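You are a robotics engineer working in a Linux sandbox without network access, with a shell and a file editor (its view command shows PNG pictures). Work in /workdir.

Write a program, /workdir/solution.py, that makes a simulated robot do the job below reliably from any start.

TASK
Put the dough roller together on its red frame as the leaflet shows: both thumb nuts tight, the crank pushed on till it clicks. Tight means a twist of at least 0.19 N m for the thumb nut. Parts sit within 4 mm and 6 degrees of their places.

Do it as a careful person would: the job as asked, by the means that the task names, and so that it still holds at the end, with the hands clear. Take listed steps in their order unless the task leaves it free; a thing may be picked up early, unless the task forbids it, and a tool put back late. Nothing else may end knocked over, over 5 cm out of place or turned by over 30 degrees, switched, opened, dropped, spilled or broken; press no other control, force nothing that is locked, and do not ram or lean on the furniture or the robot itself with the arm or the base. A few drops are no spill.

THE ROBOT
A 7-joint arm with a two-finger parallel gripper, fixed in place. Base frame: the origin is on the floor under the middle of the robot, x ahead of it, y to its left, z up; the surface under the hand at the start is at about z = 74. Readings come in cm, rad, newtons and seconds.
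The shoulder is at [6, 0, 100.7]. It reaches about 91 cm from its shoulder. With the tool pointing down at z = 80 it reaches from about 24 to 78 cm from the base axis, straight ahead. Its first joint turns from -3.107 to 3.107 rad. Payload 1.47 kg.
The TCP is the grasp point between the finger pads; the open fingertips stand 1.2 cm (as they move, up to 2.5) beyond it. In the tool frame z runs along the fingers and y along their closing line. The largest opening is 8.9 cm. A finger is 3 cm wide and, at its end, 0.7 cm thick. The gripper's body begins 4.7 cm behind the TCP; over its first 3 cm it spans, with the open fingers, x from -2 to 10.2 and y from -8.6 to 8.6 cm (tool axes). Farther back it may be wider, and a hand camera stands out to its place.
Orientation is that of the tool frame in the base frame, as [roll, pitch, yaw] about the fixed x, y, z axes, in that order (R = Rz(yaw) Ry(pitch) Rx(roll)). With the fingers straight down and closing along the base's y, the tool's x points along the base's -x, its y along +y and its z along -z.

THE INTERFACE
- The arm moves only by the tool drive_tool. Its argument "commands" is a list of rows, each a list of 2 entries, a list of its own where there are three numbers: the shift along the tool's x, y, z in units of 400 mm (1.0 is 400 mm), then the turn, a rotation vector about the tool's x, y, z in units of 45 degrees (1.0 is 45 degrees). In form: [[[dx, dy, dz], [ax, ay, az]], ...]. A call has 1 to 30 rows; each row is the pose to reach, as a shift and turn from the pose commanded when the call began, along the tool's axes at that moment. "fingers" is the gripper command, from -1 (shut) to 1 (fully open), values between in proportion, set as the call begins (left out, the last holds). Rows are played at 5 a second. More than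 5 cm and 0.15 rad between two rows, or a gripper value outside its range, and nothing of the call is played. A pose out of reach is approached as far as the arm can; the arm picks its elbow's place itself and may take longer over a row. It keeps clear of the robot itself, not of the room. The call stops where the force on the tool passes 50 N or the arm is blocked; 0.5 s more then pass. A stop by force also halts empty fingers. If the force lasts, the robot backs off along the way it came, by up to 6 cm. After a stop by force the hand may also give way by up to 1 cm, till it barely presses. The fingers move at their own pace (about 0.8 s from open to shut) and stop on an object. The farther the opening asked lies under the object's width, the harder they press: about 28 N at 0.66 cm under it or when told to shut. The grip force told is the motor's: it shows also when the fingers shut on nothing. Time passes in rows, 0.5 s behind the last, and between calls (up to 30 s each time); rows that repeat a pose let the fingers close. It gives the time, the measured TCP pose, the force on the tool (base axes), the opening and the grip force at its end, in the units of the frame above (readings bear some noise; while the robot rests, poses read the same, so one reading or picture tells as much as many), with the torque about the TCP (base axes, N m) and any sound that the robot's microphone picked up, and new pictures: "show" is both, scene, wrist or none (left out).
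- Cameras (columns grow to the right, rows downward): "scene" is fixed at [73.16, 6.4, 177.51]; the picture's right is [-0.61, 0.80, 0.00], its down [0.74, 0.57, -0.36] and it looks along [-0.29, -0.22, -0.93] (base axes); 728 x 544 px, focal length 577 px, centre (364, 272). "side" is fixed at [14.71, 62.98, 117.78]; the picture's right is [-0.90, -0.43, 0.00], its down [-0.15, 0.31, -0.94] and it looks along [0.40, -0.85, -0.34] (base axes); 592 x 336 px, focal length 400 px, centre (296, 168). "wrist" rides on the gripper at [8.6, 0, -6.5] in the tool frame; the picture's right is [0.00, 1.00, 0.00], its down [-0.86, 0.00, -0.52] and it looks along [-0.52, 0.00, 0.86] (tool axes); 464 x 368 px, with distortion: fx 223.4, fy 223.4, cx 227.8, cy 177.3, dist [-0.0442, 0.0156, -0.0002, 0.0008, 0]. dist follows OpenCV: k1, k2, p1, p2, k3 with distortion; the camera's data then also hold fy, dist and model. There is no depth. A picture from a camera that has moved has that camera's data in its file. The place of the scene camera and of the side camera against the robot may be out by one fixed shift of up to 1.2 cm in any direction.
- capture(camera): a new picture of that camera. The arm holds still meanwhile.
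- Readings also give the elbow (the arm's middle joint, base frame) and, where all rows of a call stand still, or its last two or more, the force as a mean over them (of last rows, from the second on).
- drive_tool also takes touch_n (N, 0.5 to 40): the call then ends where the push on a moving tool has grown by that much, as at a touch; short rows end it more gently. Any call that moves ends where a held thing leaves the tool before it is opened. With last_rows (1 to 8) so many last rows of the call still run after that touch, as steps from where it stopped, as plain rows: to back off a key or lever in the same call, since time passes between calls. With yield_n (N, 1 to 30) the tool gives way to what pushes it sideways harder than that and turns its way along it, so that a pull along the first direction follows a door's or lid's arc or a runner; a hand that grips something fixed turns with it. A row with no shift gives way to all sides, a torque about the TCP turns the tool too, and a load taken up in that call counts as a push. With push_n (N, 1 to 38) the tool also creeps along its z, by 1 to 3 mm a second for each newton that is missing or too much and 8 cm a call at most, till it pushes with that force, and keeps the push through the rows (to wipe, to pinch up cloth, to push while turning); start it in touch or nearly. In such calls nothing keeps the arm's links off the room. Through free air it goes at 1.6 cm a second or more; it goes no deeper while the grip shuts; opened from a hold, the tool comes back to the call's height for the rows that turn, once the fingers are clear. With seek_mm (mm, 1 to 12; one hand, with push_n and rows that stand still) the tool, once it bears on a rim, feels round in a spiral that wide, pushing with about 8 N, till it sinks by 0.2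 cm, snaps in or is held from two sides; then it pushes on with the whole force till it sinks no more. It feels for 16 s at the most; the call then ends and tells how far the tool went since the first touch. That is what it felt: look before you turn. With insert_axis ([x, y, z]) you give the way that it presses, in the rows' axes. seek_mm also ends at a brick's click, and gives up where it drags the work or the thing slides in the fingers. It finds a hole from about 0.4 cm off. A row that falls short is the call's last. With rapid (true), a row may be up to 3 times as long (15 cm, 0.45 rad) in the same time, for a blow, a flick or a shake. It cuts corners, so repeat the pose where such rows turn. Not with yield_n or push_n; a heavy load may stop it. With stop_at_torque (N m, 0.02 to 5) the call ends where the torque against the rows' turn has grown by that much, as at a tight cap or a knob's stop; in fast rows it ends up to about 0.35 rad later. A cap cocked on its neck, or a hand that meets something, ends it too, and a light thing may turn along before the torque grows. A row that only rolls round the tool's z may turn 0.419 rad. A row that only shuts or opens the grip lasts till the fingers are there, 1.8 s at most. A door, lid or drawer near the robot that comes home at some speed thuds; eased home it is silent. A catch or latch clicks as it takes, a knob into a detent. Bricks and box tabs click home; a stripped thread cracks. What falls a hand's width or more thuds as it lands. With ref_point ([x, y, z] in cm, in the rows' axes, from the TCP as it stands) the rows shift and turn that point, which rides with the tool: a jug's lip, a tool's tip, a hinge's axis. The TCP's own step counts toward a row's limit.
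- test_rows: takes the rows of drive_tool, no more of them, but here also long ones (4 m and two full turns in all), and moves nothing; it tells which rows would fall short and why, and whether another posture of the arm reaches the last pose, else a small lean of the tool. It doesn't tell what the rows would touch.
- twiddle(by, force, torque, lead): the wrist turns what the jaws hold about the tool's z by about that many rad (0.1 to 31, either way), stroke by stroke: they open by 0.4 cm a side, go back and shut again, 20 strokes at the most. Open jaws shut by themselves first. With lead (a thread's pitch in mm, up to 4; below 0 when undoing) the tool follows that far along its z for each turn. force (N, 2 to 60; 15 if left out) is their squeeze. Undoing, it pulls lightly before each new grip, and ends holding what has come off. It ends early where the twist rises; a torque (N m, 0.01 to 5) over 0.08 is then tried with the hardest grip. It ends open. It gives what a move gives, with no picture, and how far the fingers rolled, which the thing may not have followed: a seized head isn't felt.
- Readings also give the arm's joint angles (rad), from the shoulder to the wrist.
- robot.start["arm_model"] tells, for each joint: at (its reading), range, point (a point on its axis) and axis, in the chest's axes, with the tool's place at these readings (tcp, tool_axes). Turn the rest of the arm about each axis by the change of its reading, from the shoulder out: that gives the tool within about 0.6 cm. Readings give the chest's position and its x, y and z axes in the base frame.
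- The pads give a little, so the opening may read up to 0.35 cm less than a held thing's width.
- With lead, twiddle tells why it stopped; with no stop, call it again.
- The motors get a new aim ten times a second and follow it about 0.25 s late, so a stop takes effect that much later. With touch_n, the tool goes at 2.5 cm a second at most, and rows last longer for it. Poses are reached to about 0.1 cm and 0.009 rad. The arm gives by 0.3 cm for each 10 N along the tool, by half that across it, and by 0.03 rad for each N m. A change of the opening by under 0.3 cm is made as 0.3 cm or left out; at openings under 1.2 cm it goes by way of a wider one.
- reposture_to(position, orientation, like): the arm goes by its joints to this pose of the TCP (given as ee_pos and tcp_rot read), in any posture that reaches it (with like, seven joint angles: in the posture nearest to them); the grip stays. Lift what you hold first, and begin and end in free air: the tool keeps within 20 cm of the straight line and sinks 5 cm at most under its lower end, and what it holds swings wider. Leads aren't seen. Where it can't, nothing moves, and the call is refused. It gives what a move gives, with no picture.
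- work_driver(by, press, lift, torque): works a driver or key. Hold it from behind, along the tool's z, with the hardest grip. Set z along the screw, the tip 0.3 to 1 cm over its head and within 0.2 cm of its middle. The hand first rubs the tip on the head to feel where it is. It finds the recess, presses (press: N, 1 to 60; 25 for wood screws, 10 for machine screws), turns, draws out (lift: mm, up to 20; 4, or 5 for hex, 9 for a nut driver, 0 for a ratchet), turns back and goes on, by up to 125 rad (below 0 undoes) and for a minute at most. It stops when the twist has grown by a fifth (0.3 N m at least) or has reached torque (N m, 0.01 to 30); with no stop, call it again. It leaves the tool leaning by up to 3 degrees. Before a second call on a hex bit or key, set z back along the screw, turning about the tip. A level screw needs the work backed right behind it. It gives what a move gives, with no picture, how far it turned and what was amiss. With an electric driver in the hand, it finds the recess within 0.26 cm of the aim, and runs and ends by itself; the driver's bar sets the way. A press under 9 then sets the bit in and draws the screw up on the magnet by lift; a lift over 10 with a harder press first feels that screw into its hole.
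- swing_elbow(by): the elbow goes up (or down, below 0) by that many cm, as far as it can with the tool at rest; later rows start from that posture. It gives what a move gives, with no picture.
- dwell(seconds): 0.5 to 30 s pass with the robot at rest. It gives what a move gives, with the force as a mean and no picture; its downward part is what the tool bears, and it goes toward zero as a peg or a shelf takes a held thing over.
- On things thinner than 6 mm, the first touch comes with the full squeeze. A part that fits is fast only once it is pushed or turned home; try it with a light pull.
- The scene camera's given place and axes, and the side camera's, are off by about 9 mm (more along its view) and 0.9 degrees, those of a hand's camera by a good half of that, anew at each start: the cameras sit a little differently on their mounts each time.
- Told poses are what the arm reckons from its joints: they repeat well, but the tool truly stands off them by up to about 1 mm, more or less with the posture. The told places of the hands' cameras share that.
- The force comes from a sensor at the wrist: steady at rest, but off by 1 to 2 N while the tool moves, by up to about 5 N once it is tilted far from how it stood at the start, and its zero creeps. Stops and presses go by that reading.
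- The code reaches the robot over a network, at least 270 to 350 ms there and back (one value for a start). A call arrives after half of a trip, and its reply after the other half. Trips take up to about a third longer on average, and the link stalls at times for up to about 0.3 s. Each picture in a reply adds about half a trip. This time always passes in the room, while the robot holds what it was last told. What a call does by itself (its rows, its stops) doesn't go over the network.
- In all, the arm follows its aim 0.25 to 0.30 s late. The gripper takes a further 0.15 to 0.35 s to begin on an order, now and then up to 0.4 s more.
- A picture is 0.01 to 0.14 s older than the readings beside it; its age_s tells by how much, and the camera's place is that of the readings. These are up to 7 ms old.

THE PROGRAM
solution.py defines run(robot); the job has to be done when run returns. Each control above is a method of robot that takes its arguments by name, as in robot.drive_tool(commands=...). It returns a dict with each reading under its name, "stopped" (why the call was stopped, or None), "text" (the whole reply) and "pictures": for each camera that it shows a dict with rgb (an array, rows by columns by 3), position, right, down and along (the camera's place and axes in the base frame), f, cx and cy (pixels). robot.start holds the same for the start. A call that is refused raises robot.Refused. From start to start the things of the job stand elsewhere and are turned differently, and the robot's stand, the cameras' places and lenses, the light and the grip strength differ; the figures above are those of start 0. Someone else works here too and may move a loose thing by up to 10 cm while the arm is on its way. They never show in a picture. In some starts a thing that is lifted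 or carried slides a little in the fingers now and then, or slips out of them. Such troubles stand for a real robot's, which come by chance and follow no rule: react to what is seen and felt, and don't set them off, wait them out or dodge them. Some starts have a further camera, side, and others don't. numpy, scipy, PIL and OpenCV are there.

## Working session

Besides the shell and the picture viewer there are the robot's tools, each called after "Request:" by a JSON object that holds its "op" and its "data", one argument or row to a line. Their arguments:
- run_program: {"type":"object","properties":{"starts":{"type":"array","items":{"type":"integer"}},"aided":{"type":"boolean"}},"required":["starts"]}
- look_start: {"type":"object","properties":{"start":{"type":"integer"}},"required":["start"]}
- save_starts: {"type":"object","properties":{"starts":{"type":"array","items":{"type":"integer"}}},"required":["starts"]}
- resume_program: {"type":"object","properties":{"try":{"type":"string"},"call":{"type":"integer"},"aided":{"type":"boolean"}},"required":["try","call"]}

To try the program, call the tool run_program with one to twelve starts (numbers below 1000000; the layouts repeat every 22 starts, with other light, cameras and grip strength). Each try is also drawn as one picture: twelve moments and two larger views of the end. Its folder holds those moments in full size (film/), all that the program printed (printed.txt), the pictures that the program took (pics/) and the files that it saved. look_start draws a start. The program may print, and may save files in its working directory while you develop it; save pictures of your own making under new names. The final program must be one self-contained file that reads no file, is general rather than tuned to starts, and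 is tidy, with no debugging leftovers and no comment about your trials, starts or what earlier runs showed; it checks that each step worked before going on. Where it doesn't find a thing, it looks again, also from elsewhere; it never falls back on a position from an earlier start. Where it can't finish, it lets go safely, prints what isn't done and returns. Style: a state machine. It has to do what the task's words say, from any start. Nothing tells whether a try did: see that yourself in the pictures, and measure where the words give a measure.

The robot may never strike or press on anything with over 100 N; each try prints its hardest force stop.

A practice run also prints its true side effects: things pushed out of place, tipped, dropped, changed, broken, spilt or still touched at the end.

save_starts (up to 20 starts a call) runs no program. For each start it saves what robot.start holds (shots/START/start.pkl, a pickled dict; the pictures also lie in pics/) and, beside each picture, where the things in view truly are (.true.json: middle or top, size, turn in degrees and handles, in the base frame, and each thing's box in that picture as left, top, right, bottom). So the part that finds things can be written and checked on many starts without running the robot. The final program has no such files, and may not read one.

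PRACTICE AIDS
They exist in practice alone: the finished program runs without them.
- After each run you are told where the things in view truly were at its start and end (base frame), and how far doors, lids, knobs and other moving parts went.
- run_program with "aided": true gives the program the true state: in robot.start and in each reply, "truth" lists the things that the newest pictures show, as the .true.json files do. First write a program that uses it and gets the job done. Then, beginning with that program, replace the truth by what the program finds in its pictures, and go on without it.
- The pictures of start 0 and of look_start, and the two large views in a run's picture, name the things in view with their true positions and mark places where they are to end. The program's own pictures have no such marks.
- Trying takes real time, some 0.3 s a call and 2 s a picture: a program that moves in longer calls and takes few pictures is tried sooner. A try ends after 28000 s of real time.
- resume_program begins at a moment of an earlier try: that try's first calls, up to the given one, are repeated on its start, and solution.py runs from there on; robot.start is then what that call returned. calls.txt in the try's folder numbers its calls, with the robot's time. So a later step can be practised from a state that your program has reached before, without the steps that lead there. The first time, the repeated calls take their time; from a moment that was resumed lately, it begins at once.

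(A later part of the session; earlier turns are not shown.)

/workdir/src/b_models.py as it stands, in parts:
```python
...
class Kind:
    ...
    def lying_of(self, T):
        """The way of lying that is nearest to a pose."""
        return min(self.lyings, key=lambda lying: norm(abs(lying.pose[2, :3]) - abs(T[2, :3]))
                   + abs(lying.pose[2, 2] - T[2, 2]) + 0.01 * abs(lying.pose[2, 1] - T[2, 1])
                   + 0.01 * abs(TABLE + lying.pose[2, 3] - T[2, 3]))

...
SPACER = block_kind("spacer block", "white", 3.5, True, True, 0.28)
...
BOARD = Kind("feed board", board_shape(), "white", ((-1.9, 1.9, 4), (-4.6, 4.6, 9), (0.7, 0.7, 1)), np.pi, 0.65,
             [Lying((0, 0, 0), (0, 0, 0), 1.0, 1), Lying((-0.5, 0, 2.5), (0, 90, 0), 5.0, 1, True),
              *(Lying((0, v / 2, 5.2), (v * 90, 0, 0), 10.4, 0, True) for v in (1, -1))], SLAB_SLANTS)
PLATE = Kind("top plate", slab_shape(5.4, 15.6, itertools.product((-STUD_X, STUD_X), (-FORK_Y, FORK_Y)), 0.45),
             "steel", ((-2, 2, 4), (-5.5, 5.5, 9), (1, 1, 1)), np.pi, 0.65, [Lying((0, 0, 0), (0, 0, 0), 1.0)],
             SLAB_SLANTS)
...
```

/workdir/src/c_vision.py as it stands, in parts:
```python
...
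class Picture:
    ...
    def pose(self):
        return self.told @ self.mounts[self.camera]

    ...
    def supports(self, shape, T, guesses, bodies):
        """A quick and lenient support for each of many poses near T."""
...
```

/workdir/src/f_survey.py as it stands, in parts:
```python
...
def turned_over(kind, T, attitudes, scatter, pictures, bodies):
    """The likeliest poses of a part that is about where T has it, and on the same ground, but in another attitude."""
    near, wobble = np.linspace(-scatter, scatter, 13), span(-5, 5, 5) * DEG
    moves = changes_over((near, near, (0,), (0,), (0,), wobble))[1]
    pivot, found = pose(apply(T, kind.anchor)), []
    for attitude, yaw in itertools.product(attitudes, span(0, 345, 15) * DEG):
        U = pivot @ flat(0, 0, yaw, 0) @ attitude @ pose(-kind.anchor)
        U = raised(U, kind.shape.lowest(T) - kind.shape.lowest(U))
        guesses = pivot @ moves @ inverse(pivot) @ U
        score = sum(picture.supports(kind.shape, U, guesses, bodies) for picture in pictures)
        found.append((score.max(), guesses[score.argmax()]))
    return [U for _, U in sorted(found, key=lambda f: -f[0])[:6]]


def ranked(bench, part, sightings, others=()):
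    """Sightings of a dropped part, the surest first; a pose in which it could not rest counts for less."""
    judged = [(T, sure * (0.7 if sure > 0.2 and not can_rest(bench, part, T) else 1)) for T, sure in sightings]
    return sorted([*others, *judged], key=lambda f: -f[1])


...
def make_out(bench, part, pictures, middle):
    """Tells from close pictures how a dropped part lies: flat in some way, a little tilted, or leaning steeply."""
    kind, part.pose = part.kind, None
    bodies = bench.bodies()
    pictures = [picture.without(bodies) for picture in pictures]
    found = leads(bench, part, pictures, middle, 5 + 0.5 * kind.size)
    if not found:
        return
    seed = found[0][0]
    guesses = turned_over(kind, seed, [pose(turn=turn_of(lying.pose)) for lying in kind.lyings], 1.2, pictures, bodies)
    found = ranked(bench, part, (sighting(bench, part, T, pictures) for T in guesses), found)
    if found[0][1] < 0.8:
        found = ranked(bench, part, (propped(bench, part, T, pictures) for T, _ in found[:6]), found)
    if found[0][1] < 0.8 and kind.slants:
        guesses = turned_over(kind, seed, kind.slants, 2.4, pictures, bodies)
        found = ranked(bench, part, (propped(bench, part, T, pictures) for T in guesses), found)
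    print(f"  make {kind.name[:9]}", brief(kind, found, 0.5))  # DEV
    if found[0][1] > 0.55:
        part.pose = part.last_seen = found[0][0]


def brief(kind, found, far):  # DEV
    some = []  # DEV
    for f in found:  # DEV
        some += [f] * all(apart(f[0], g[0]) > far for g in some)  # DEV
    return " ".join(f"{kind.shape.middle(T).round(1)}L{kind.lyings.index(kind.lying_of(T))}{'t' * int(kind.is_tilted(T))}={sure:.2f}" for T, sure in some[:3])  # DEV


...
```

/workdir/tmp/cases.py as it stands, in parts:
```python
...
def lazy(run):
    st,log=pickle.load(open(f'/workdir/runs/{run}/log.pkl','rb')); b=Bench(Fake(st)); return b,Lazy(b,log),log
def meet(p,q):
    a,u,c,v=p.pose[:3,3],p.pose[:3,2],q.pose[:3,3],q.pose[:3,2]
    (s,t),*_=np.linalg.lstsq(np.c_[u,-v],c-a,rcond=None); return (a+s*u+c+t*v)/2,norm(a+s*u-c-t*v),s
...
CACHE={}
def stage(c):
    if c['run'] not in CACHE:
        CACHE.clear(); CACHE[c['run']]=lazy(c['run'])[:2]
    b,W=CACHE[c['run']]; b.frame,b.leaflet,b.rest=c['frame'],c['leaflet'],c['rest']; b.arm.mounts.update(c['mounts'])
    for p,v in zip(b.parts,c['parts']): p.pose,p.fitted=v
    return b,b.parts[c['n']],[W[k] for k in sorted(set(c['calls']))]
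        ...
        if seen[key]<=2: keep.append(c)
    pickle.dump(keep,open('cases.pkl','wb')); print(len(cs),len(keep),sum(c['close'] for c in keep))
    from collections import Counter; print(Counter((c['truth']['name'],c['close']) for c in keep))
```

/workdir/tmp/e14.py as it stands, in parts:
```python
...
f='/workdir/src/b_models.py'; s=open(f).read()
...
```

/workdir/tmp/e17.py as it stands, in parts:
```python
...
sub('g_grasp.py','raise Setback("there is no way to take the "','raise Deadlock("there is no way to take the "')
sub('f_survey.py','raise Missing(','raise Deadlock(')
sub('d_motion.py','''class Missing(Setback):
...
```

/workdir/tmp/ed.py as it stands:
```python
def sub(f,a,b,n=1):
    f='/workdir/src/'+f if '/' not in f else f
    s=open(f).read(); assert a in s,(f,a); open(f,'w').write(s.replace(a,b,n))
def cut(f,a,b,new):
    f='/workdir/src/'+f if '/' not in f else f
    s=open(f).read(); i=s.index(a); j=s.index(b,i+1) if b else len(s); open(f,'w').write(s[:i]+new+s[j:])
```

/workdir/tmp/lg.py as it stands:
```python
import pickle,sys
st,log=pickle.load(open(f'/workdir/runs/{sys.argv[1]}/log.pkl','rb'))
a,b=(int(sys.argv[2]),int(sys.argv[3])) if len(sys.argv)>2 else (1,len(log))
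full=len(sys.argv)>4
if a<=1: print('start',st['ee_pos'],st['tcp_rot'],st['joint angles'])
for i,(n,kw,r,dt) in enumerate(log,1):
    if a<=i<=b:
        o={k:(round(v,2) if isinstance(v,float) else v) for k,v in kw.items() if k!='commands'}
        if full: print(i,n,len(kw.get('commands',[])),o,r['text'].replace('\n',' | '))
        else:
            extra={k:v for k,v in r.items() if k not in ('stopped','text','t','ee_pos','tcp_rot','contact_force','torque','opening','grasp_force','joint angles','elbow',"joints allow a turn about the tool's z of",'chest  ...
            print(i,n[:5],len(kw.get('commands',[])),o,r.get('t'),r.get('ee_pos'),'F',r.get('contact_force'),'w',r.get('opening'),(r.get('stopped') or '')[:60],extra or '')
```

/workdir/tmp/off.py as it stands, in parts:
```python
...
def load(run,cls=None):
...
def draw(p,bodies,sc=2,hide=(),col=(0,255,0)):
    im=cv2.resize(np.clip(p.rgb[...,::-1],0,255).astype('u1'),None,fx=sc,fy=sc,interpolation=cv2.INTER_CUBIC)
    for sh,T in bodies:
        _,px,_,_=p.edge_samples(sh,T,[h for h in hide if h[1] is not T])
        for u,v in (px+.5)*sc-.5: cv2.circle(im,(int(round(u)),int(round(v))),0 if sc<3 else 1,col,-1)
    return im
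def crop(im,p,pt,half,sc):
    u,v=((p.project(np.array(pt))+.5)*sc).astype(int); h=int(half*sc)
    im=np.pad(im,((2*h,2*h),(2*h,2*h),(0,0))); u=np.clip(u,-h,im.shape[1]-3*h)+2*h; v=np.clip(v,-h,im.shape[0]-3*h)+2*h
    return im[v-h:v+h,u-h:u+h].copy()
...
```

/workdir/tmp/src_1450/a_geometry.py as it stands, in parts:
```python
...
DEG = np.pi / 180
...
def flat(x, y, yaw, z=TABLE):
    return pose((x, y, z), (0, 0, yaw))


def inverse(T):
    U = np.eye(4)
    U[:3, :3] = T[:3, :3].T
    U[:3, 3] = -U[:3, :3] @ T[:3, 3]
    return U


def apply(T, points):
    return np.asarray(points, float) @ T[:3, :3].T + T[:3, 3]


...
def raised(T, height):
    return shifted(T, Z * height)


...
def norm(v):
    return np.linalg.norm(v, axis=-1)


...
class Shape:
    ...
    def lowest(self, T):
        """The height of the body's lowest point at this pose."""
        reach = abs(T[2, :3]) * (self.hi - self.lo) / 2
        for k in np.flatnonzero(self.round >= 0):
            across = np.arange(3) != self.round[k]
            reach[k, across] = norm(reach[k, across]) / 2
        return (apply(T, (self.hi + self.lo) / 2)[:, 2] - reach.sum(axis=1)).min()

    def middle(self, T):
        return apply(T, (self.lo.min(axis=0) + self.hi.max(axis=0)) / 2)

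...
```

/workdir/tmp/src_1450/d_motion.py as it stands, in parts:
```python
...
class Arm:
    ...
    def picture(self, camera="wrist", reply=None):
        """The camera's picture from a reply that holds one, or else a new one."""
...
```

```bash
cd /workdir/tmp; cat > t44.py <<'E'
from cases import *
cs=pickle.load(open('cases.pkl','rb')); c=cs[int(sys.argv[1])]; b,part,_=stage(c); W=CACHE[c['run']][1]; log=W.log
ks=[k for k in W.keys_ if int(sys.argv[2])<=k<=int(sys.argv[3])]; ims=[]
for i,j in zip(ks,ks[1:]):
    if j-i>3 or min(log[k-1][2].get('opening',0) for k in (i,j))<8.5: continue
    P,miss,s=meet(W[i],W[j])
    if miss>1.5 or not 10<s<26: continue
    tr=log[i-1][2]['truth']+log[j-1][2]['truth']
    for p in b.parts:
        if p.kind in (BOARD,PLATE) and p.loose:
            t=min((t for t in tr if t['name']==p.kind.name),key=lambda t:norm(p.kind.shape.middle(p.pose)-t['centre']),default=None)
            if t and 0.4<norm(p.kind.shape.middle(p.pose)-t['centre'])<4: p.pose=flat(*t['centre'][:2],(t['yaw']-90)*DEG)
    print(i,j,P.round(1),end=' '); make_out(b,part,[W[i],W[j]],P[:2])
    if part.pose is not None:
        for k in (i,j): im=cv2.resize(crop(draw(W[k],[part.body],4),W[k],part.kind.shape.middle(part.pose),50,4),(300,300)); cv2.putText(im,str(k),(5,20),0,.7,(0,255,255),2); ims.append(im)
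if ims:
    while len(ims)%6: ims.append(0*ims[0])
    cv2.imwrite('m.jpg',np.vstack([np.hstack(ims[k:k+6]) for k in range(0,len(ims),6)]))
E
export OMP_NUM_THREADS=1; python3 t44.py 30 118 186; cp m.jpg a.jpg; python3 t44.py 33 208 300; python3 -c "
import cv2,numpy as np
cv2.imwrite('m.jpg',np.vstack([cv2.imread('a.jpg'),cv2.imread('m.jpg')]))"
```

```text
121 122 [ 63.3 -25.6  75.9]   make spacer bl [ 63.2 -27.3  76.6]L2=0.50 [ 63.  -26.7  76.6]L2=0.37 [ 62.5 -24.5  75. ]L1=0.36
135 136 [ 67.1 -23.3  77.4]   make spacer bl [ 67.3 -30.1  76.6]L2=0.25 [ 64.2 -17.5  76.4]L1t=0.25 [ 67.1 -29.6  76.6]L2=0.24
138 139 [ 67.  -11.1  76.9]   make spacer bl [73.3 -7.6 76. ]L1=0.27 [72.5 -6.6 76.6]L2=0.26 [73.3 -7.6 76. ]L1=0.23
146 147 [ 64.9 -12.   76.6]   make spacer bl [66.5 -9.7 75.6]L1=0.33 [ 71.  -13.8  75. ]L1=0.27 [ 70.  -10.1  76. ]L1=0.24
154 155 [ 65.8 -11.1  78. ]   make spacer bl [68.3 -6.9 76.6]L2=0.26 [69.5 -6.9 76.6]L2=0.25 [ 69.4 -15.8  75. ]L1=0.22
162 163 [ 65.2 -10.3  77.4]   make spacer bl [ 68.7 -12.6  75.9]L1=0.28 [ 68.7 -12.6  75.9]L1=0.28 [62.2 -4.6 75.6]L1=0.20
165 166 [ 66.6 -23.4  76.6]   make spacer bl [ 63.9 -17.1  75.6]L1=0.32 [ 64.4 -18.   75.6]L1=0.25 [ 65.6 -30.2  75.9]L1=0.25
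169 170 [73.3  5.4 76.9]   make spacer bl [76.8  1.8 75. ]L1=0.44 [72.2 10.5 76. ]L1=0.40 [76.8  3.  75. ]L1=0.39
175 176 [68.3 10.4 74.9]   make spacer bl [73.6  4.8 76. ]L1=0.32 [72.4  4.2 76. ]L1=0.29 [73.3  4.7 76. ]L1=0.24
181 182 [42.2 10.3 75. ]   make spacer bl [46.   6.5 78.3]L1t=0.31 [47.2  5.7 75. ]L1=0.26 [45.9 10.9 75.8]L1=0.23
210 211 [ 66.7 -22.3  76.6]   make spacer bl [ 68.6 -25.2  75.9]L1=0.45 [ 66.5 -28.4  75.6]L2=0.32 [ 64.3 -17.4  75.6]L1=0.31
226 227 [ 75.9 -12.   76.9]   make spacer bl [ 75.5 -11.2  75.6]L2=0.64 [ 75.5 -11.5  75. ]L1=0.59 [ 75.3 -10.7  75. ]L1=0.57
234 235 [ 74.5 -11.7  77.6]   make spacer bl [ 75.6 -11.3  75.6]L2=0.60 [ 75.7 -10.6  75. ]L1=0.59 [ 75.6 -11.5  75. ]L1=0.56Traceback (most recent call last):
  File "<string>", line 3, in <module>
    cv2.imwrite('m.jpg',np.vstack([cv2.imread('a.jpg'),cv2.imread('m.jpg')]))
                        ~~~~~~~~~^^^^^^^^^^^^^^^^^^^^^^^^^^^^^^^^^^^^^^^^^^^
    return _nx.concatenate(arrs, 0, dtype=dtype, casting=casting)
           ~~~~~~~~~~~~~~~^^^^^^^^^^^^^^^^^^^^^^^^^^^^^^^^^^^^^^^
ValueError: all the input array dimensions except for the concatenation axis must match exactly, but along dimension 1, the array at index 0 has size 1760 and the array at index 1 has size 1800
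```

View /workdir/tmp/m.jpg

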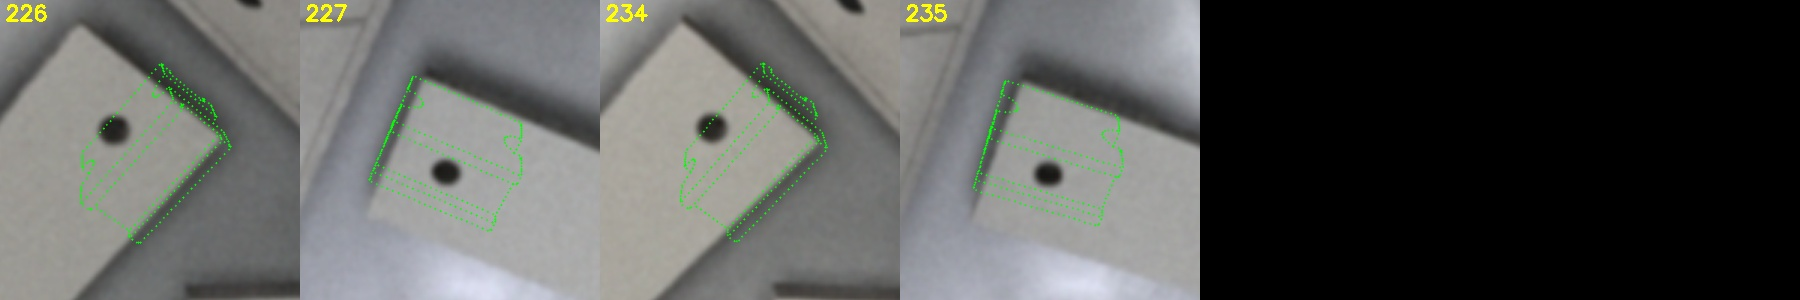

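```bash
cd /workdir/tmp; export OMP_NUM_THREADS=1; python3 - <<'E' > ids.txt
import pickle
cs=pickle.load(open('cases.pkl','rb')); print(','.join(str(n) for n,c in enumerate(cs) if c['close'] and 'nut' in c['truth']['name']))
E
python3 t43.py $(cat ids.txt) v | cut -c1-170
```

```text
22 ok  start54 (297, 298) C [47.4, 3.1, 74.7] 180 err 0.1 4s thumb nut [47.4  3.  74.8]L2=0.77 [47.5  2.9 74.8]L0=0.72 [47.5  2.8 75.4]L2=0.42
23 ok  start54 (309, 310) C [48.6, -33.1, 75.2] 90 err 0.2 2s thumb nut [ 48.7 -33.2  75.3]L1=0.82 [ 48.9 -32.8  75.3]L1=0.63 [ 48.9 -33.   74.8]L0=0.39
53 ok  start55 (453, 454) C [66.2, -3.9, 75.2] 90 err 0.2 4s thumb nut [66.3 -3.9 75.3]L1=0.79 [67.4 -3.5 74.8]L0=0.32 [67.3 -3.6 74.8]L2=0.27
54 ok  start55 (466, 467) C [66.3, 2.0, 74.7] 0 err 0.2 2s thumb nut [66.5  2.1 74.8]L0=0.98 [66.3  1.8 74.8]L2=0.38 [66.9  2.2 75.3]L1=0.24
56 ok  start55 (477, 478) C [74.2, -1.4, 74.7] 0 err 0.3 2s thumb nut [74.4 -1.3 74.8]L0=0.98 [74.3 -1.6 74.8]L2=0.39 [76.7  1.8 74.8]L0=0.12
84 ok  start56 (327, 328) C [64.7, -10.3, 74.7] 0 err 0.1 3s thumb nut [ 64.8 -10.3  74.8]L0=0.84 [ 65.2 -10.3  75.4]L0=0.41 [ 64.9 -10.3  75.4]L2=0.32
88 BAD start56 (367, 368) C [58.1, -16.4, 76.3] 7 err 99.0 3s thumb nut [ 57.7 -17.2  74.8]L0=0.19 [ 58.3 -15.2  74.8]L0=0.18 [ 58.4 -17.8  75.3]L1=0.17
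89 BAD start56 (368, 369) C [58.1, -16.4, 76.3] 7 err 99.0 3s thumb nut [ 59.6 -19.6  74.8]L0=0.22 [ 59.6 -19.4  74.8]L2=0.20 [ 58.4 -15.4  74.8]L0=0.17
91 ok  start56 (384, 385) C [38.9, -8.6, 74.7] 0 err 0.2 2s thumb nut [39.  -8.6 74.8]L0=1.16 [38.9 -8.8 74.8]L2=0.36 [39.4 -8.4 75.3]L1=0.23
113 ok  start57 (259, 260) C [67.6, -13.6, 74.7] 180 err 0.1 2s thumb nut [ 67.5 -13.5  74.8]L2=0.80 [ 67.6 -13.7  74.8]L0=0.43 [69.  -9.7 74.8]L0=0.29
114 ok  start57 (261, 262) C [67.6, -13.6, 74.7] 180 err 0.1 3s thumb nut [ 67.5 -13.5  74.8]L2=0.79 [ 67.5 -13.6  74.8]L0=0.43 [69.1 -9.6 74.8]L0=0.30
115 ok  start57 (269, 270) C [68.7, -14.2, 74.7] 180 err 0.1 2s thumb nut [ 68.6 -14.1  74.8]L2=0.82 [ 68.9 -14.1  74.8]L0=0.45 [ 68.9 -14.1  75.3]L1=0.26
116 ok  start57 (287, 288) C [55.7, -20.1, 75.2] 90 err 0.2 2s thumb nut [ 55.7 -20.   75.3]L1=0.93 [ 55.8 -19.6  75.3]L1=0.66 [ 55.6 -19.9  74.8]L0=0.42
117 ok  start57 (288, 289) C [55.7, -20.1, 75.2] 90 err 0.2 2s thumb nut [ 55.7 -20.   75.3]L1=0.80 [ 55.8 -19.6  75.3]L1=0.67 [ 55.7 -19.7  74.8]L0=0.44
120 BAD start57 (391, 392) C [68.7, 43.1, 75.2] 90 err 99.0 3s thumb nut [69.  43.  74.8]L0=0.44 [69.  43.2 74.8]L2=0.31 [69.7 42.1 74.8]L2=0.19
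122 ok  start57 (395, 396) C [68.7, 43.1, 75.2] 90 err 0.1 3s thumb nut [68.8 43.1 75.3]L1=0.72 [69.  43.  74.8]L0=0.42 [68.9 43.3 74.8]L2=0.27
123 ok  start57 (433, 434) C [55.7, -21.1, 74.7] 0 err 0.1 2s thumb nut [ 55.7 -21.   74.8]L0=1.14 [ 55.6 -20.8  74.8]L2=0.43 [ 56.2 -20.8  75.3]L1=0.32
thumb0.19 thumb0.22 thumb0.44 thumb0.72 thumb0.77 thumb0.79 thumb0.79 thumb0.8 thumb0.8 thumb0.82 thumb0.82 thumb0.84 thumb0.93 thumb0.98 thumb0.98 thumb1.14 thumb1.16
bad 3 46
```

View /workdir/tmp/m.jpg

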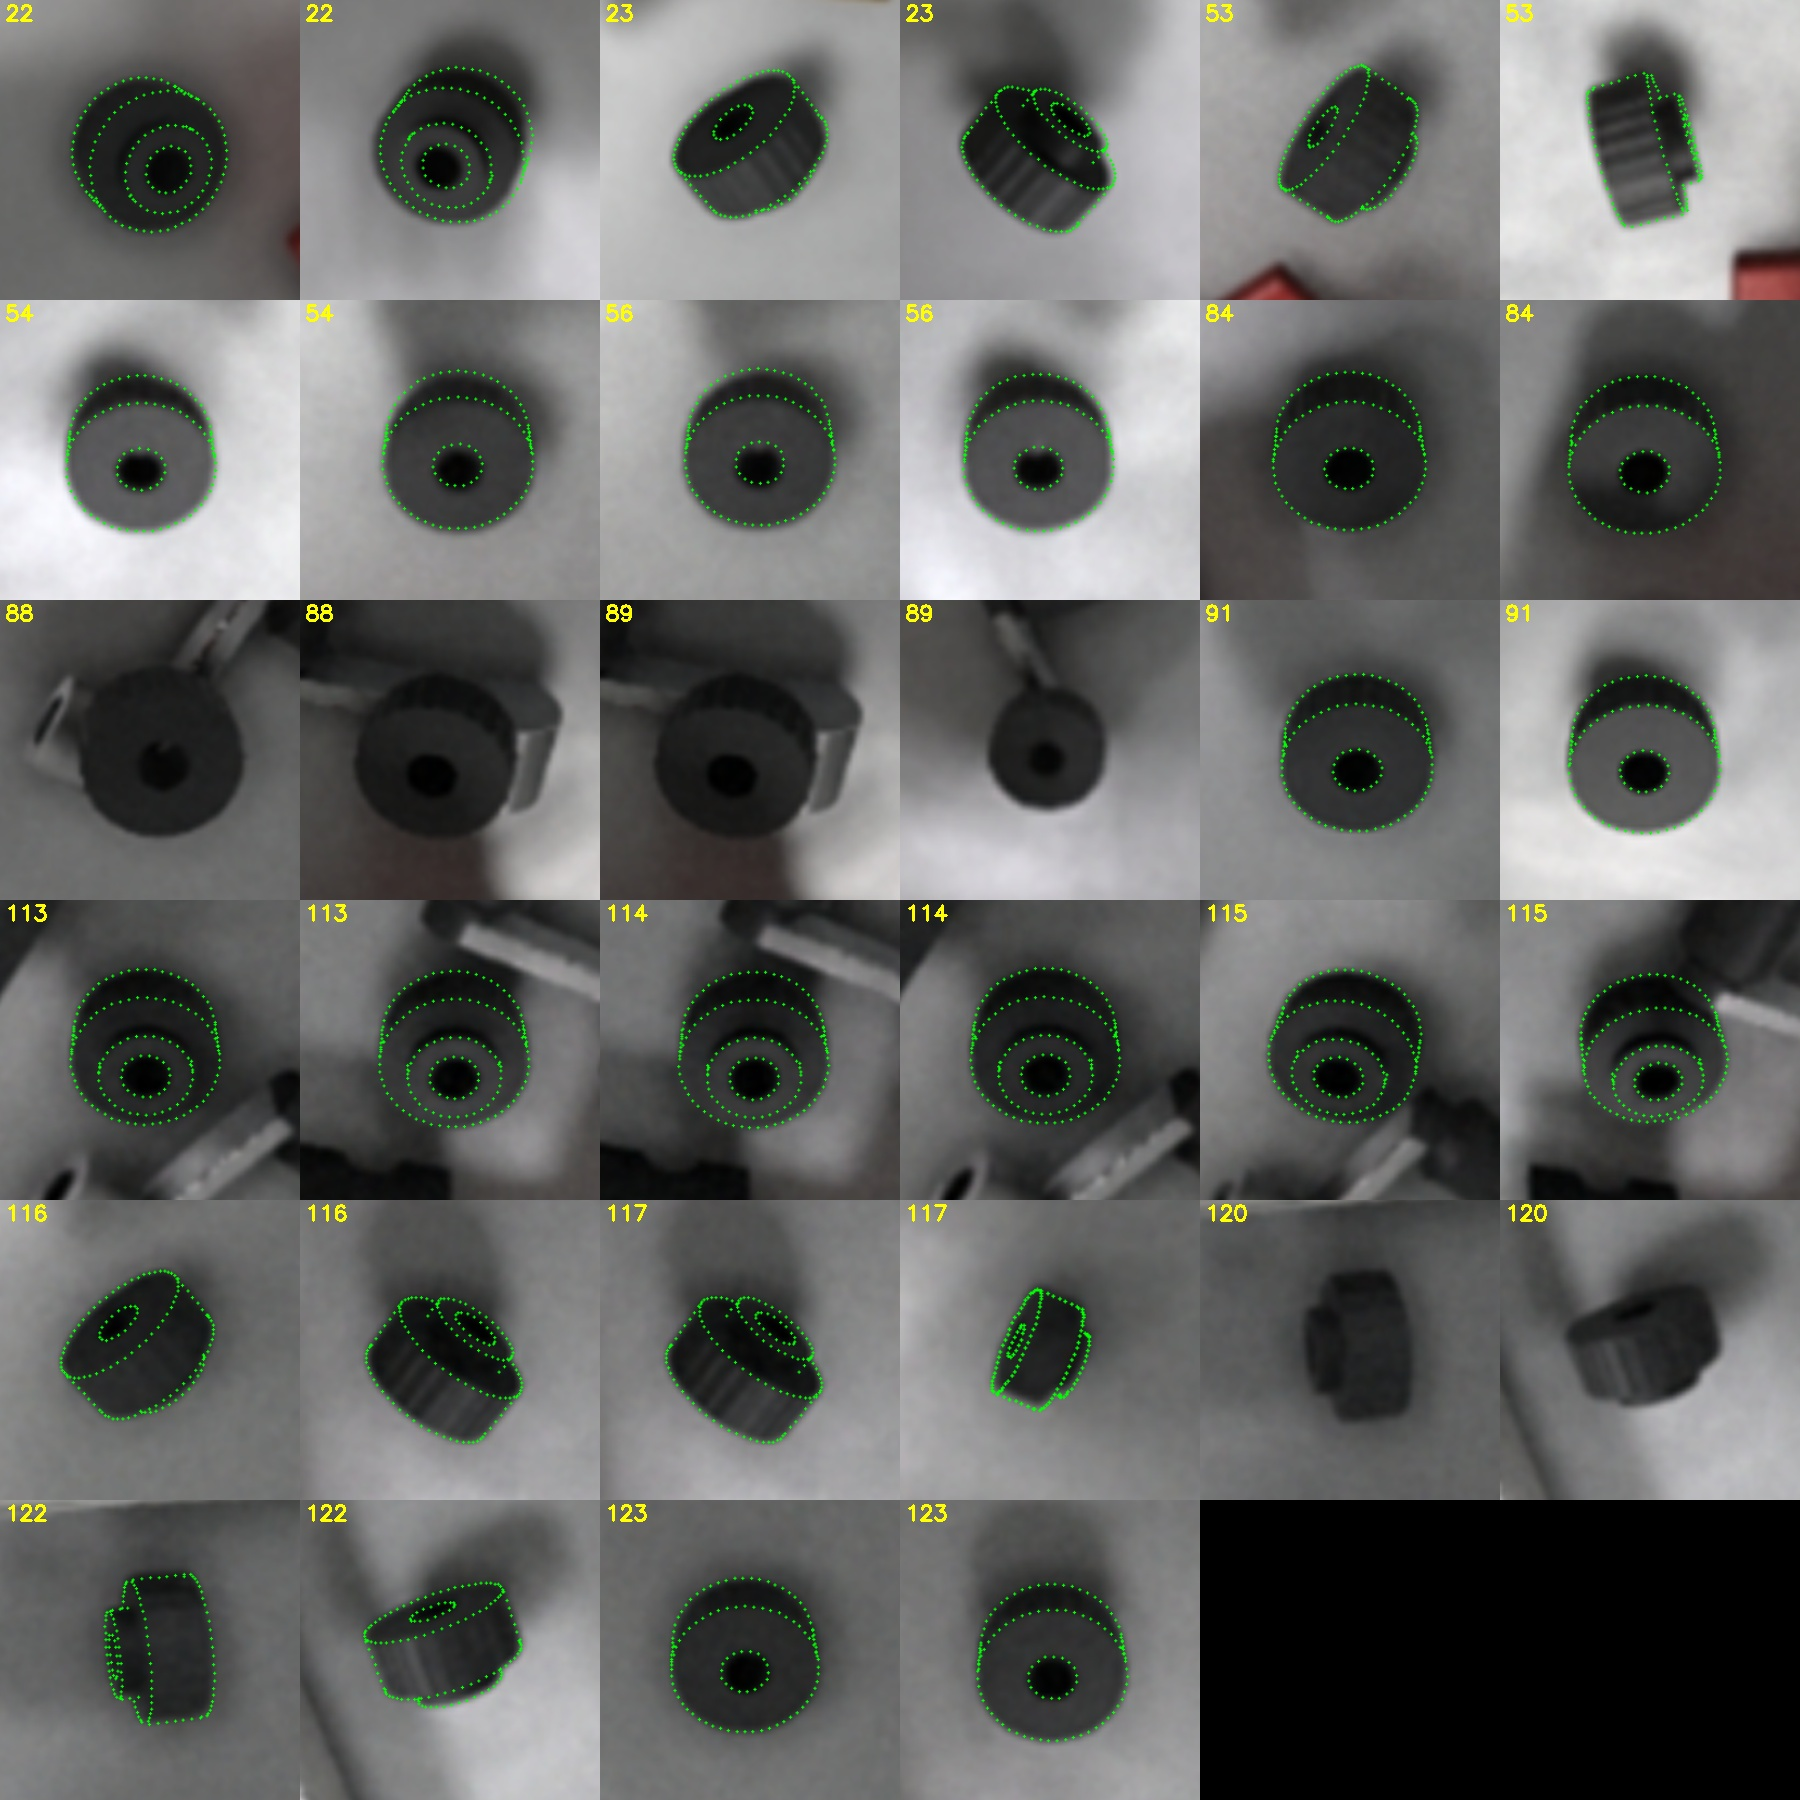

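```bash
cd /workdir/tmp; python3 - <<'E'
from ed import *
cut('f_survey.py',"    pivot, found = pose(apply(T, kind.anchor)), []","def ranked(",'''    pivot, found = pose(apply(T, kind.anchor)), []
    for attitude in attitudes:
        period, tried = kind.period if abs(attitude[2, 2]) > 0.999 else 2 * np.pi, []
        for yaw in np.arange(0, period + 0.01, 15 * DEG):
            U = pivot @ flat(0, 0, yaw, 0) @ attitude @ pose(-kind.anchor)
            U = raised(U, kind.shape.lowest(T) - kind.shape.lowest(U))
            guesses = pivot @ moves @ inverse(pivot) @ U
            score = sum(picture.supports(kind.shape, U, guesses, bodies) for picture in pictures)
            tried.append((score.max(), guesses[score.argmax()]))
        found += sorted(tried, key=lambda f: -f[0])[:3]
    return [U for _, U in sorted(found, key=lambda f: -f[0])[:9]]


''')
sub('f_survey.py',"""    print(f"  make {kind.name[:9]}", brief(kind, found, 0.5))  # DEV
    if found[0][1] > 0.55:""","""    print(f"  make {kind.name[:9]}", brief(kind, found, 0.5), [round(float(max([s for T, s in found if kind.lying_of(T) is lying] + [0])), 2) for lying in kind.lyings])  # DEV
    if found[0][1] > (0.68 if kind is SPACER else 0.55):""")
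E
export OMP_NUM_THREADS=1; python3 - <<'E' > ids.txt
import pickle
cs=pickle.load(open('cases.pkl','rb')); 
for w in (('nut',),('brass','top b')): print(','.join(str(n) for n,c in enumerate(cs) if c['close'] and any(k in c['truth']['name'] for k in w)))
E
sed -i 's/\[5:130\]/[5:200]/' t43.py
(python3 t43.py $(head -1 ids.txt) v > c1.txt & python3 t43.py $(tail -1 ids.txt) v > c2.txt; wait); cat c1.txt c2.txt | sed -E 's/\[[^]]*\]L[0-9]t?=[0-9.]+ //g' | cut -c1-150
```

```text
22 ok  start54 (297, 298) C [47.4, 3.1, 74.7] 180 err 0.1 3s thumb nut [0.72, 0.45, 0.77]
23 ok  start54 (309, 310) C [48.6, -33.1, 75.2] 90 err 0.2 1s thumb nut [0.39, 0.82, 0.24]
53 ok  start55 (453, 454) C [66.2, -3.9, 75.2] 90 err 0.2 3s thumb nut [0.3, 0.79, 0.32]
54 ok  start55 (466, 467) C [66.3, 2.0, 74.7] 0 err 0.2 1s thumb nut [0.98, 0.39, 0.44]
56 ok  start55 (477, 478) C [74.2, -1.4, 74.7] 0 err 0.3 1s thumb nut [0.98, 0.4, 0.43]
84 ok  start56 (327, 328) C [64.7, -10.3, 74.7] 0 err 0.1 2s thumb nut [0.83, 0.31, 0.38]
88 BAD start56 (367, 368) C [58.1, -16.4, 76.3] 7 err 99.0 2s thumb nut [0.19, 0.2, 0.2]
89 BAD start56 (368, 369) C [58.1, -16.4, 76.3] 7 err 99.0 2s thumb nut [0.22, 0.21, 0.2]
91 ok  start56 (384, 385) C [38.9, -8.6, 74.7] 0 err 0.2 1s thumb nut [1.15, 0.31, 0.43]
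113 ok  start57 (259, 260) C [67.6, -13.6, 74.7] 180 err 0.1 2s thumb nut [0.43, 0.24, 0.79]
114 ok  start57 (261, 262) C [67.6, -13.6, 74.7] 180 err 0.1 2s thumb nut [0.43, 0.26, 0.78]
115 ok  start57 (269, 270) C [68.7, -14.2, 74.7] 180 err 0.1 1s thumb nut [0.46, 0.34, 0.8]
116 ok  start57 (287, 288) C [55.7, -20.1, 75.2] 90 err 0.2 1s thumb nut [0.42, 0.93, 0.28]
117 ok  start57 (288, 289) C [55.7, -20.1, 75.2] 90 err 0.2 1s thumb nut [0.44, 0.8, 0.35]
120 ok  start57 (391, 392) C [68.7, 43.1, 75.2] 90 err 0.1 2s thumb nut [0.44, 0.71, 0.32]
122 ok  start57 (395, 396) C [68.7, 43.1, 75.2] 90 err 0.1 2s thumb nut [0.41, 0.72, 0.32]
123 ok  start57 (433, 434) C [55.7, -21.1, 74.7] 0 err 0.1 1s thumb nut [1.13, 0.36, 0.45]
thumb0.2 thumb0.22 thumb0.71 thumb0.72 thumb0.77 thumb0.78 thumb0.79 thumb0.79 thumb0.8 thumb0.8 thumb0.82 thumb0.83 thumb0.93 thumb0.98 thumb0.98 thu
bad 2 33
3 ok  start54 (27, 28) C [53.8, -32.4, 74.9] 0 err 0.1 4s brass bea [1.14, 0.45, 0.09, 1.02]
5 ok  start54 (30, 31) C [53.8, -32.4, 74.9] 0 err 0.1 3s brass bea [1.16, 0.51, 0.15, 1.02]
25 ok  start55 (28, 29) C [57.0, -36.2, 74.9] 0 err 0.2 4s brass bea [1.25, 0.76, 0.44, 1.05]
26 ok  start55 (29, 30) C [57.0, -36.2, 74.9] 0 err 0.2 4s brass bea [1.34, 0.72, 0.24, 1.15]
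28 ok  start55 (73, 74) C [61.7, -2.1, 75.0] 90 err 0.1 9s brass bea [0.71, 1.38, 0.24, 0.84]
29 ok  start55 (85, 86) C [50.8, -30.3, 74.9] 0 err 0.2 3s brass bea [1.32, 0.57, 0.23, 1.13]
62 ok  start56 (15, 16) C [39.1, 14.2, 74.9] 0 err 0.1 3s brass bea [1.55, 0.71, 0.18, 1.29]
66 ok  start56 (135, 136) C [42.0, -21.7, 75.0] 90 err 0.2 3s top block [0.43, 1.23, 0.42, 0.41]
67 ok  start56 (148, 149) C [53.1, -25.6, 75.2] 0 err 0.2 4s top block [1.37, 0.48, 0.44, 1.06]
69 ok  start56 (173, 174) C [68.0, 19.8, 76.0] 90 err 0.1 5s top block [0.33, 1.13, 0.33, 0.31]
70 ok  start56 (185, 186) C [56.0, 19.1, 75.2] 0 err 0.2 6s top block [1.17, 0.54, 0.49, 0.93]
95 ok  start57 (17, 18) C [54.7, -16.1, 74.9] 0 err 0.1 3s brass bea [1.36, 0.84, 0.61, 1.26]
96 ok  start57 (18, 19) C [54.7, -16.1, 74.9] 0 err 0.1 4s brass bea [1.44, 0.72, 0.41, 1.3]
98 ok  start57 (46, 47) C [58.0, 18.9, 75.0] 90 err 0.1 5s brass bea [0.68, 1.48, 0.51, 0.75]
99 ok  start57 (68, 69) C [56.1, 21.4, 74.9] 0 err 0.1 5s brass bea [1.54, 0.72, 0.16, 1.26]
brass1.14 brass1.16 brass1.25 brass1.32 brass1.34 brass1.36 brass1.38 brass1.44 brass1.48 brass1.54 brass1.55 top b1.13 top b1.17 top b1.23 top b1.37
bad 0 67
```

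```bash
cd /workdir/tmp; python3 lg.py 021_start54 147 184 | cut -c1-170; cat > t42.py <<'E'
from cases import *
b,W,log=lazy('021_start54'); ims=[]
for k in [k for k in W.keys_ if 149<=k<=182]:
    im=cv2.resize(draw(W[k],[],1),(464,368)); cv2.putText(im,str(k),(5,20),0,.7,(0,255,255),2); ims.append(im)
    print(k,[(t['centre'],t['yaw'],t['tilt'],t['size']) for t in log[k-1][2]['truth'] if 'board' in t['name'] and abs(t['centre'][0]-51.6)>1])
while len(ims)%4: ims.append(0*ims[0])
cv2.imwrite('m.jpg',np.vstack([np.hstack(ims[k:k+4]) for k in range(0,len(ims),4)]))
E
python3 t42.py
```

```text
147 drive 9 {'show': 'wrist', 'fingers': 1.0} 713.0 [76.06, 0.28, 91.52] F [0.1, 0.1, -0.3] w 8.88  
148 drive 16 {'show': 'wrist', 'fingers': 1.0} 717.5 [75.99, -4.21, 91.58] F [0.2, 0.1, -0.4] w 8.88  
149 drive 4 {'show': 'wrist', 'fingers': 1.0} 723.9 [72.23, -4.5, 90.57] F [0.0, 0.0, -0.2] w 8.88  
150 drive 9 {'fingers': -0.44} 727.1 [70.45, -1.02, 83.85] F [0.4, 0.2, -0.2] w 2.52  
151 drive 8 {'touch_n': 4} 729.6 [70.48, -1.01, 79.86] F [0.1, 0.2, 0.0] w 2.52  
152 drive 5 {'show': 'none', 'fingers': -1.0} 731.9 [70.48, -1.01, 79.85] F [0.0, 0.2, 0.1] w 1.01  
153 drive 2 {} 733.2 [70.46, -1.06, 83.86] F [0.1, -0.1, -1.0] w 1.01  
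154 drive 6 {'show': 'wrist'} 735.8 [66.29, 5.44, 82.84] F [0.3, 0.2, -0.9] w 1.01  
155 drive 2 {} 737.4 [66.24, 5.54, 80.86] F [0.1, 0.3, -0.6] w 1.01  
156 drive 6 {'touch_n': 3} 739.6 [66.26, 5.52, 79.86] F [0.1, 0.3, 0.2] w 1.01 stopped in row 6: the force on the tool changed by as much a 
157 drive 5 {'fingers': -0.5} 742.0 [66.26, 5.52, 79.86] F [0.1, 0.3, -0.4] w 2.21  
158 drive 3 {} 743.5 [66.26, 5.56, 84.85] F [0.1, 0.3, -0.3] w 2.21  
159 drive 10 {'show': 'wrist', 'fingers': 1.0} 746.5 [68.18, 2.13, 90.51] F [0.1, 0.3, -0.2] w 8.88  
160 drive 10 {'fingers': -0.44} 750.0 [70.31, 5.87, 83.38] F [0.3, 0.4, -0.4] w 2.44  
161 drive 8 {'touch_n': 4} 752.6 [70.27, 5.88, 79.35] F [0.3, 0.1, -0.2] w 2.44  
162 drive 5 {'show': 'none', 'fingers': -1.0} 755.1 [70.28, 5.88, 79.4] F [0.4, 0.3, -0.2] w 1.01  
163 drive 2 {} 756.4 [70.26, 5.81, 83.38] F [0.1, 0.1, -1.1] w 1.01  
164 drive 30 {'show': 'wrist'} 764.8 [53.87, -31.88, 86.17] F [0.0, -0.3, -0.2] w 1.01  
165 drive 2 {} 766.5 [53.84, -31.91, 85.07] F [-1.4, 0.8, 14.4] w 1.01  
166 drive 9 {'touch_n': 3} 767.9 [53.87, -31.92, 85.06] F [0.4, -0.2, 0.4] w 1.01 stopped in row 3: the force on the tool changed by as much a 
167 drive 5 {'fingers': -0.5} 770.2 [53.76, -31.92, 85.07] F [0.3, -0.2, 0.2] w 2.25  
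168 drive 3 {} 771.7 [53.87, -31.88, 90.0] F [0.3, -0.3, 0.0] w 2.25  
169 drive 24 {'show': 'wrist', 'fingers': 1.0} 777.7 [59.13, -29.5, 93.13] F [0.3, 0.3, -0.4] w 8.84  
170 drive 4 {'show': 'wrist', 'fingers': 1.0} 782.2 [62.32, -22.86, 90.36] F [0.3, 0.2, -0.2] w 8.84  
171 drive 14 {'fingers': -0.44} 787.0 [56.22, -26.8, 83.62] F [0.2, 0.2, -0.2] w 2.48  
172 drive 8 {'touch_n': 4} 789.6 [56.23, -26.78, 79.62] F [0.3, 0.2, 0.1] w 2.48  
173 drive 5 {'show': 'none', 'fingers': -1.0} 792.1 [56.22, -26.78, 79.62] F [0.1, 0.2, 0.1] w 1.01  
174 drive 2 {} 793.4 [56.18, -26.75, 83.64] F [0.2, 0.0, -0.7] w 1.01  
175 drive 28 {'show': 'wrist'} 800.8 [53.84, -32.03, 86.64] F [0.0, 0.1, -0.6] w 1.01  
176 drive 2 {} 802.4 [53.78, -31.96, 85.54] F [-2.7, 0.8, 16.0] w 1.01  
177 drive 9 {'touch_n': 3} 803.8 [53.78, -31.98, 85.56] F [-0.3, -0.3, 1.3] w 1.01 stopped in row 3: the force on the tool changed by as much a 
178 drive 5 {'fingers': -0.5} 806.2 [53.7, -31.98, 85.55] F [0.0, -0.2, 0.2] w 2.16  
179 drive 3 {} 807.7 [53.68, -31.89, 90.48] F [0.3, -0.1, -0.1] w 2.16  
180 drive 19 {'show': 'wrist', 'fingers': 1.0} 812.5 [57.55, -32.23, 93.21] F [0.1, 0.4, -0.2] w 8.88  
181 drive 6 {'show': 'wrist', 'fingers': 1.0} 817.1 [61.97, -31.9, 92.67] F [0.1, 0.6, -0.2] w 8.88  
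182 drive 11 {'show': 'wrist', 'fingers': 1.0} 821.2 [55.0, -36.16, 92.67] F [0.5, 0.6, -0.3] w 8.88  
183 drive 21 {'show': 'wrist', 'fingers': 1.0} 826.8 [59.65, -24.06, 92.66] F [0.5, 0.5, -0.6] w 8.88  
184 drive 10 {'show': 'wrist', 'fingers': 1.0} 831.4 [72.9, -16.28, 93.3] F [0.4, 0.5, -0.5] w 8.88  
149 [([70.4, -1.0, 76.5], -178.0, 90, [10.4, 5.0, 1.0])]
154 [([66.2, 5.4, 79.5], -175.0, 91, [10.4, 5.0, 1.0])]
159 [([66.2, 5.5, 76.5], -175.0, 90, [10.4, 5.0, 1.0])]
164 [([55.2, -29.3, 82.1], 159.0, 91, [10.4, 5.0, 1.0])]
169 [([58.5, -22.9, 76.5], -121.0, 90, [10.4, 5.0, 1.0])]
170 [([58.5, -22.9, 76.5], -121.0, 90, [10.4, 5.0, 1.0])]
175 [([55.2, -29.4, 82.0], 13.0, 89, [10.4, 5.0, 1.0])]
180 [([57.5, -24.4, 76.5], 61.0, 90, [10.4, 5.0, 1.0])]
181 [([57.5, -24.4, 76.5], 61.0, 90, [10.4, 5.0, 1.0])]
182 [([57.5, -24.4, 76.5], 61.0, 90, [10.4, 5.0, 1.0])]
```

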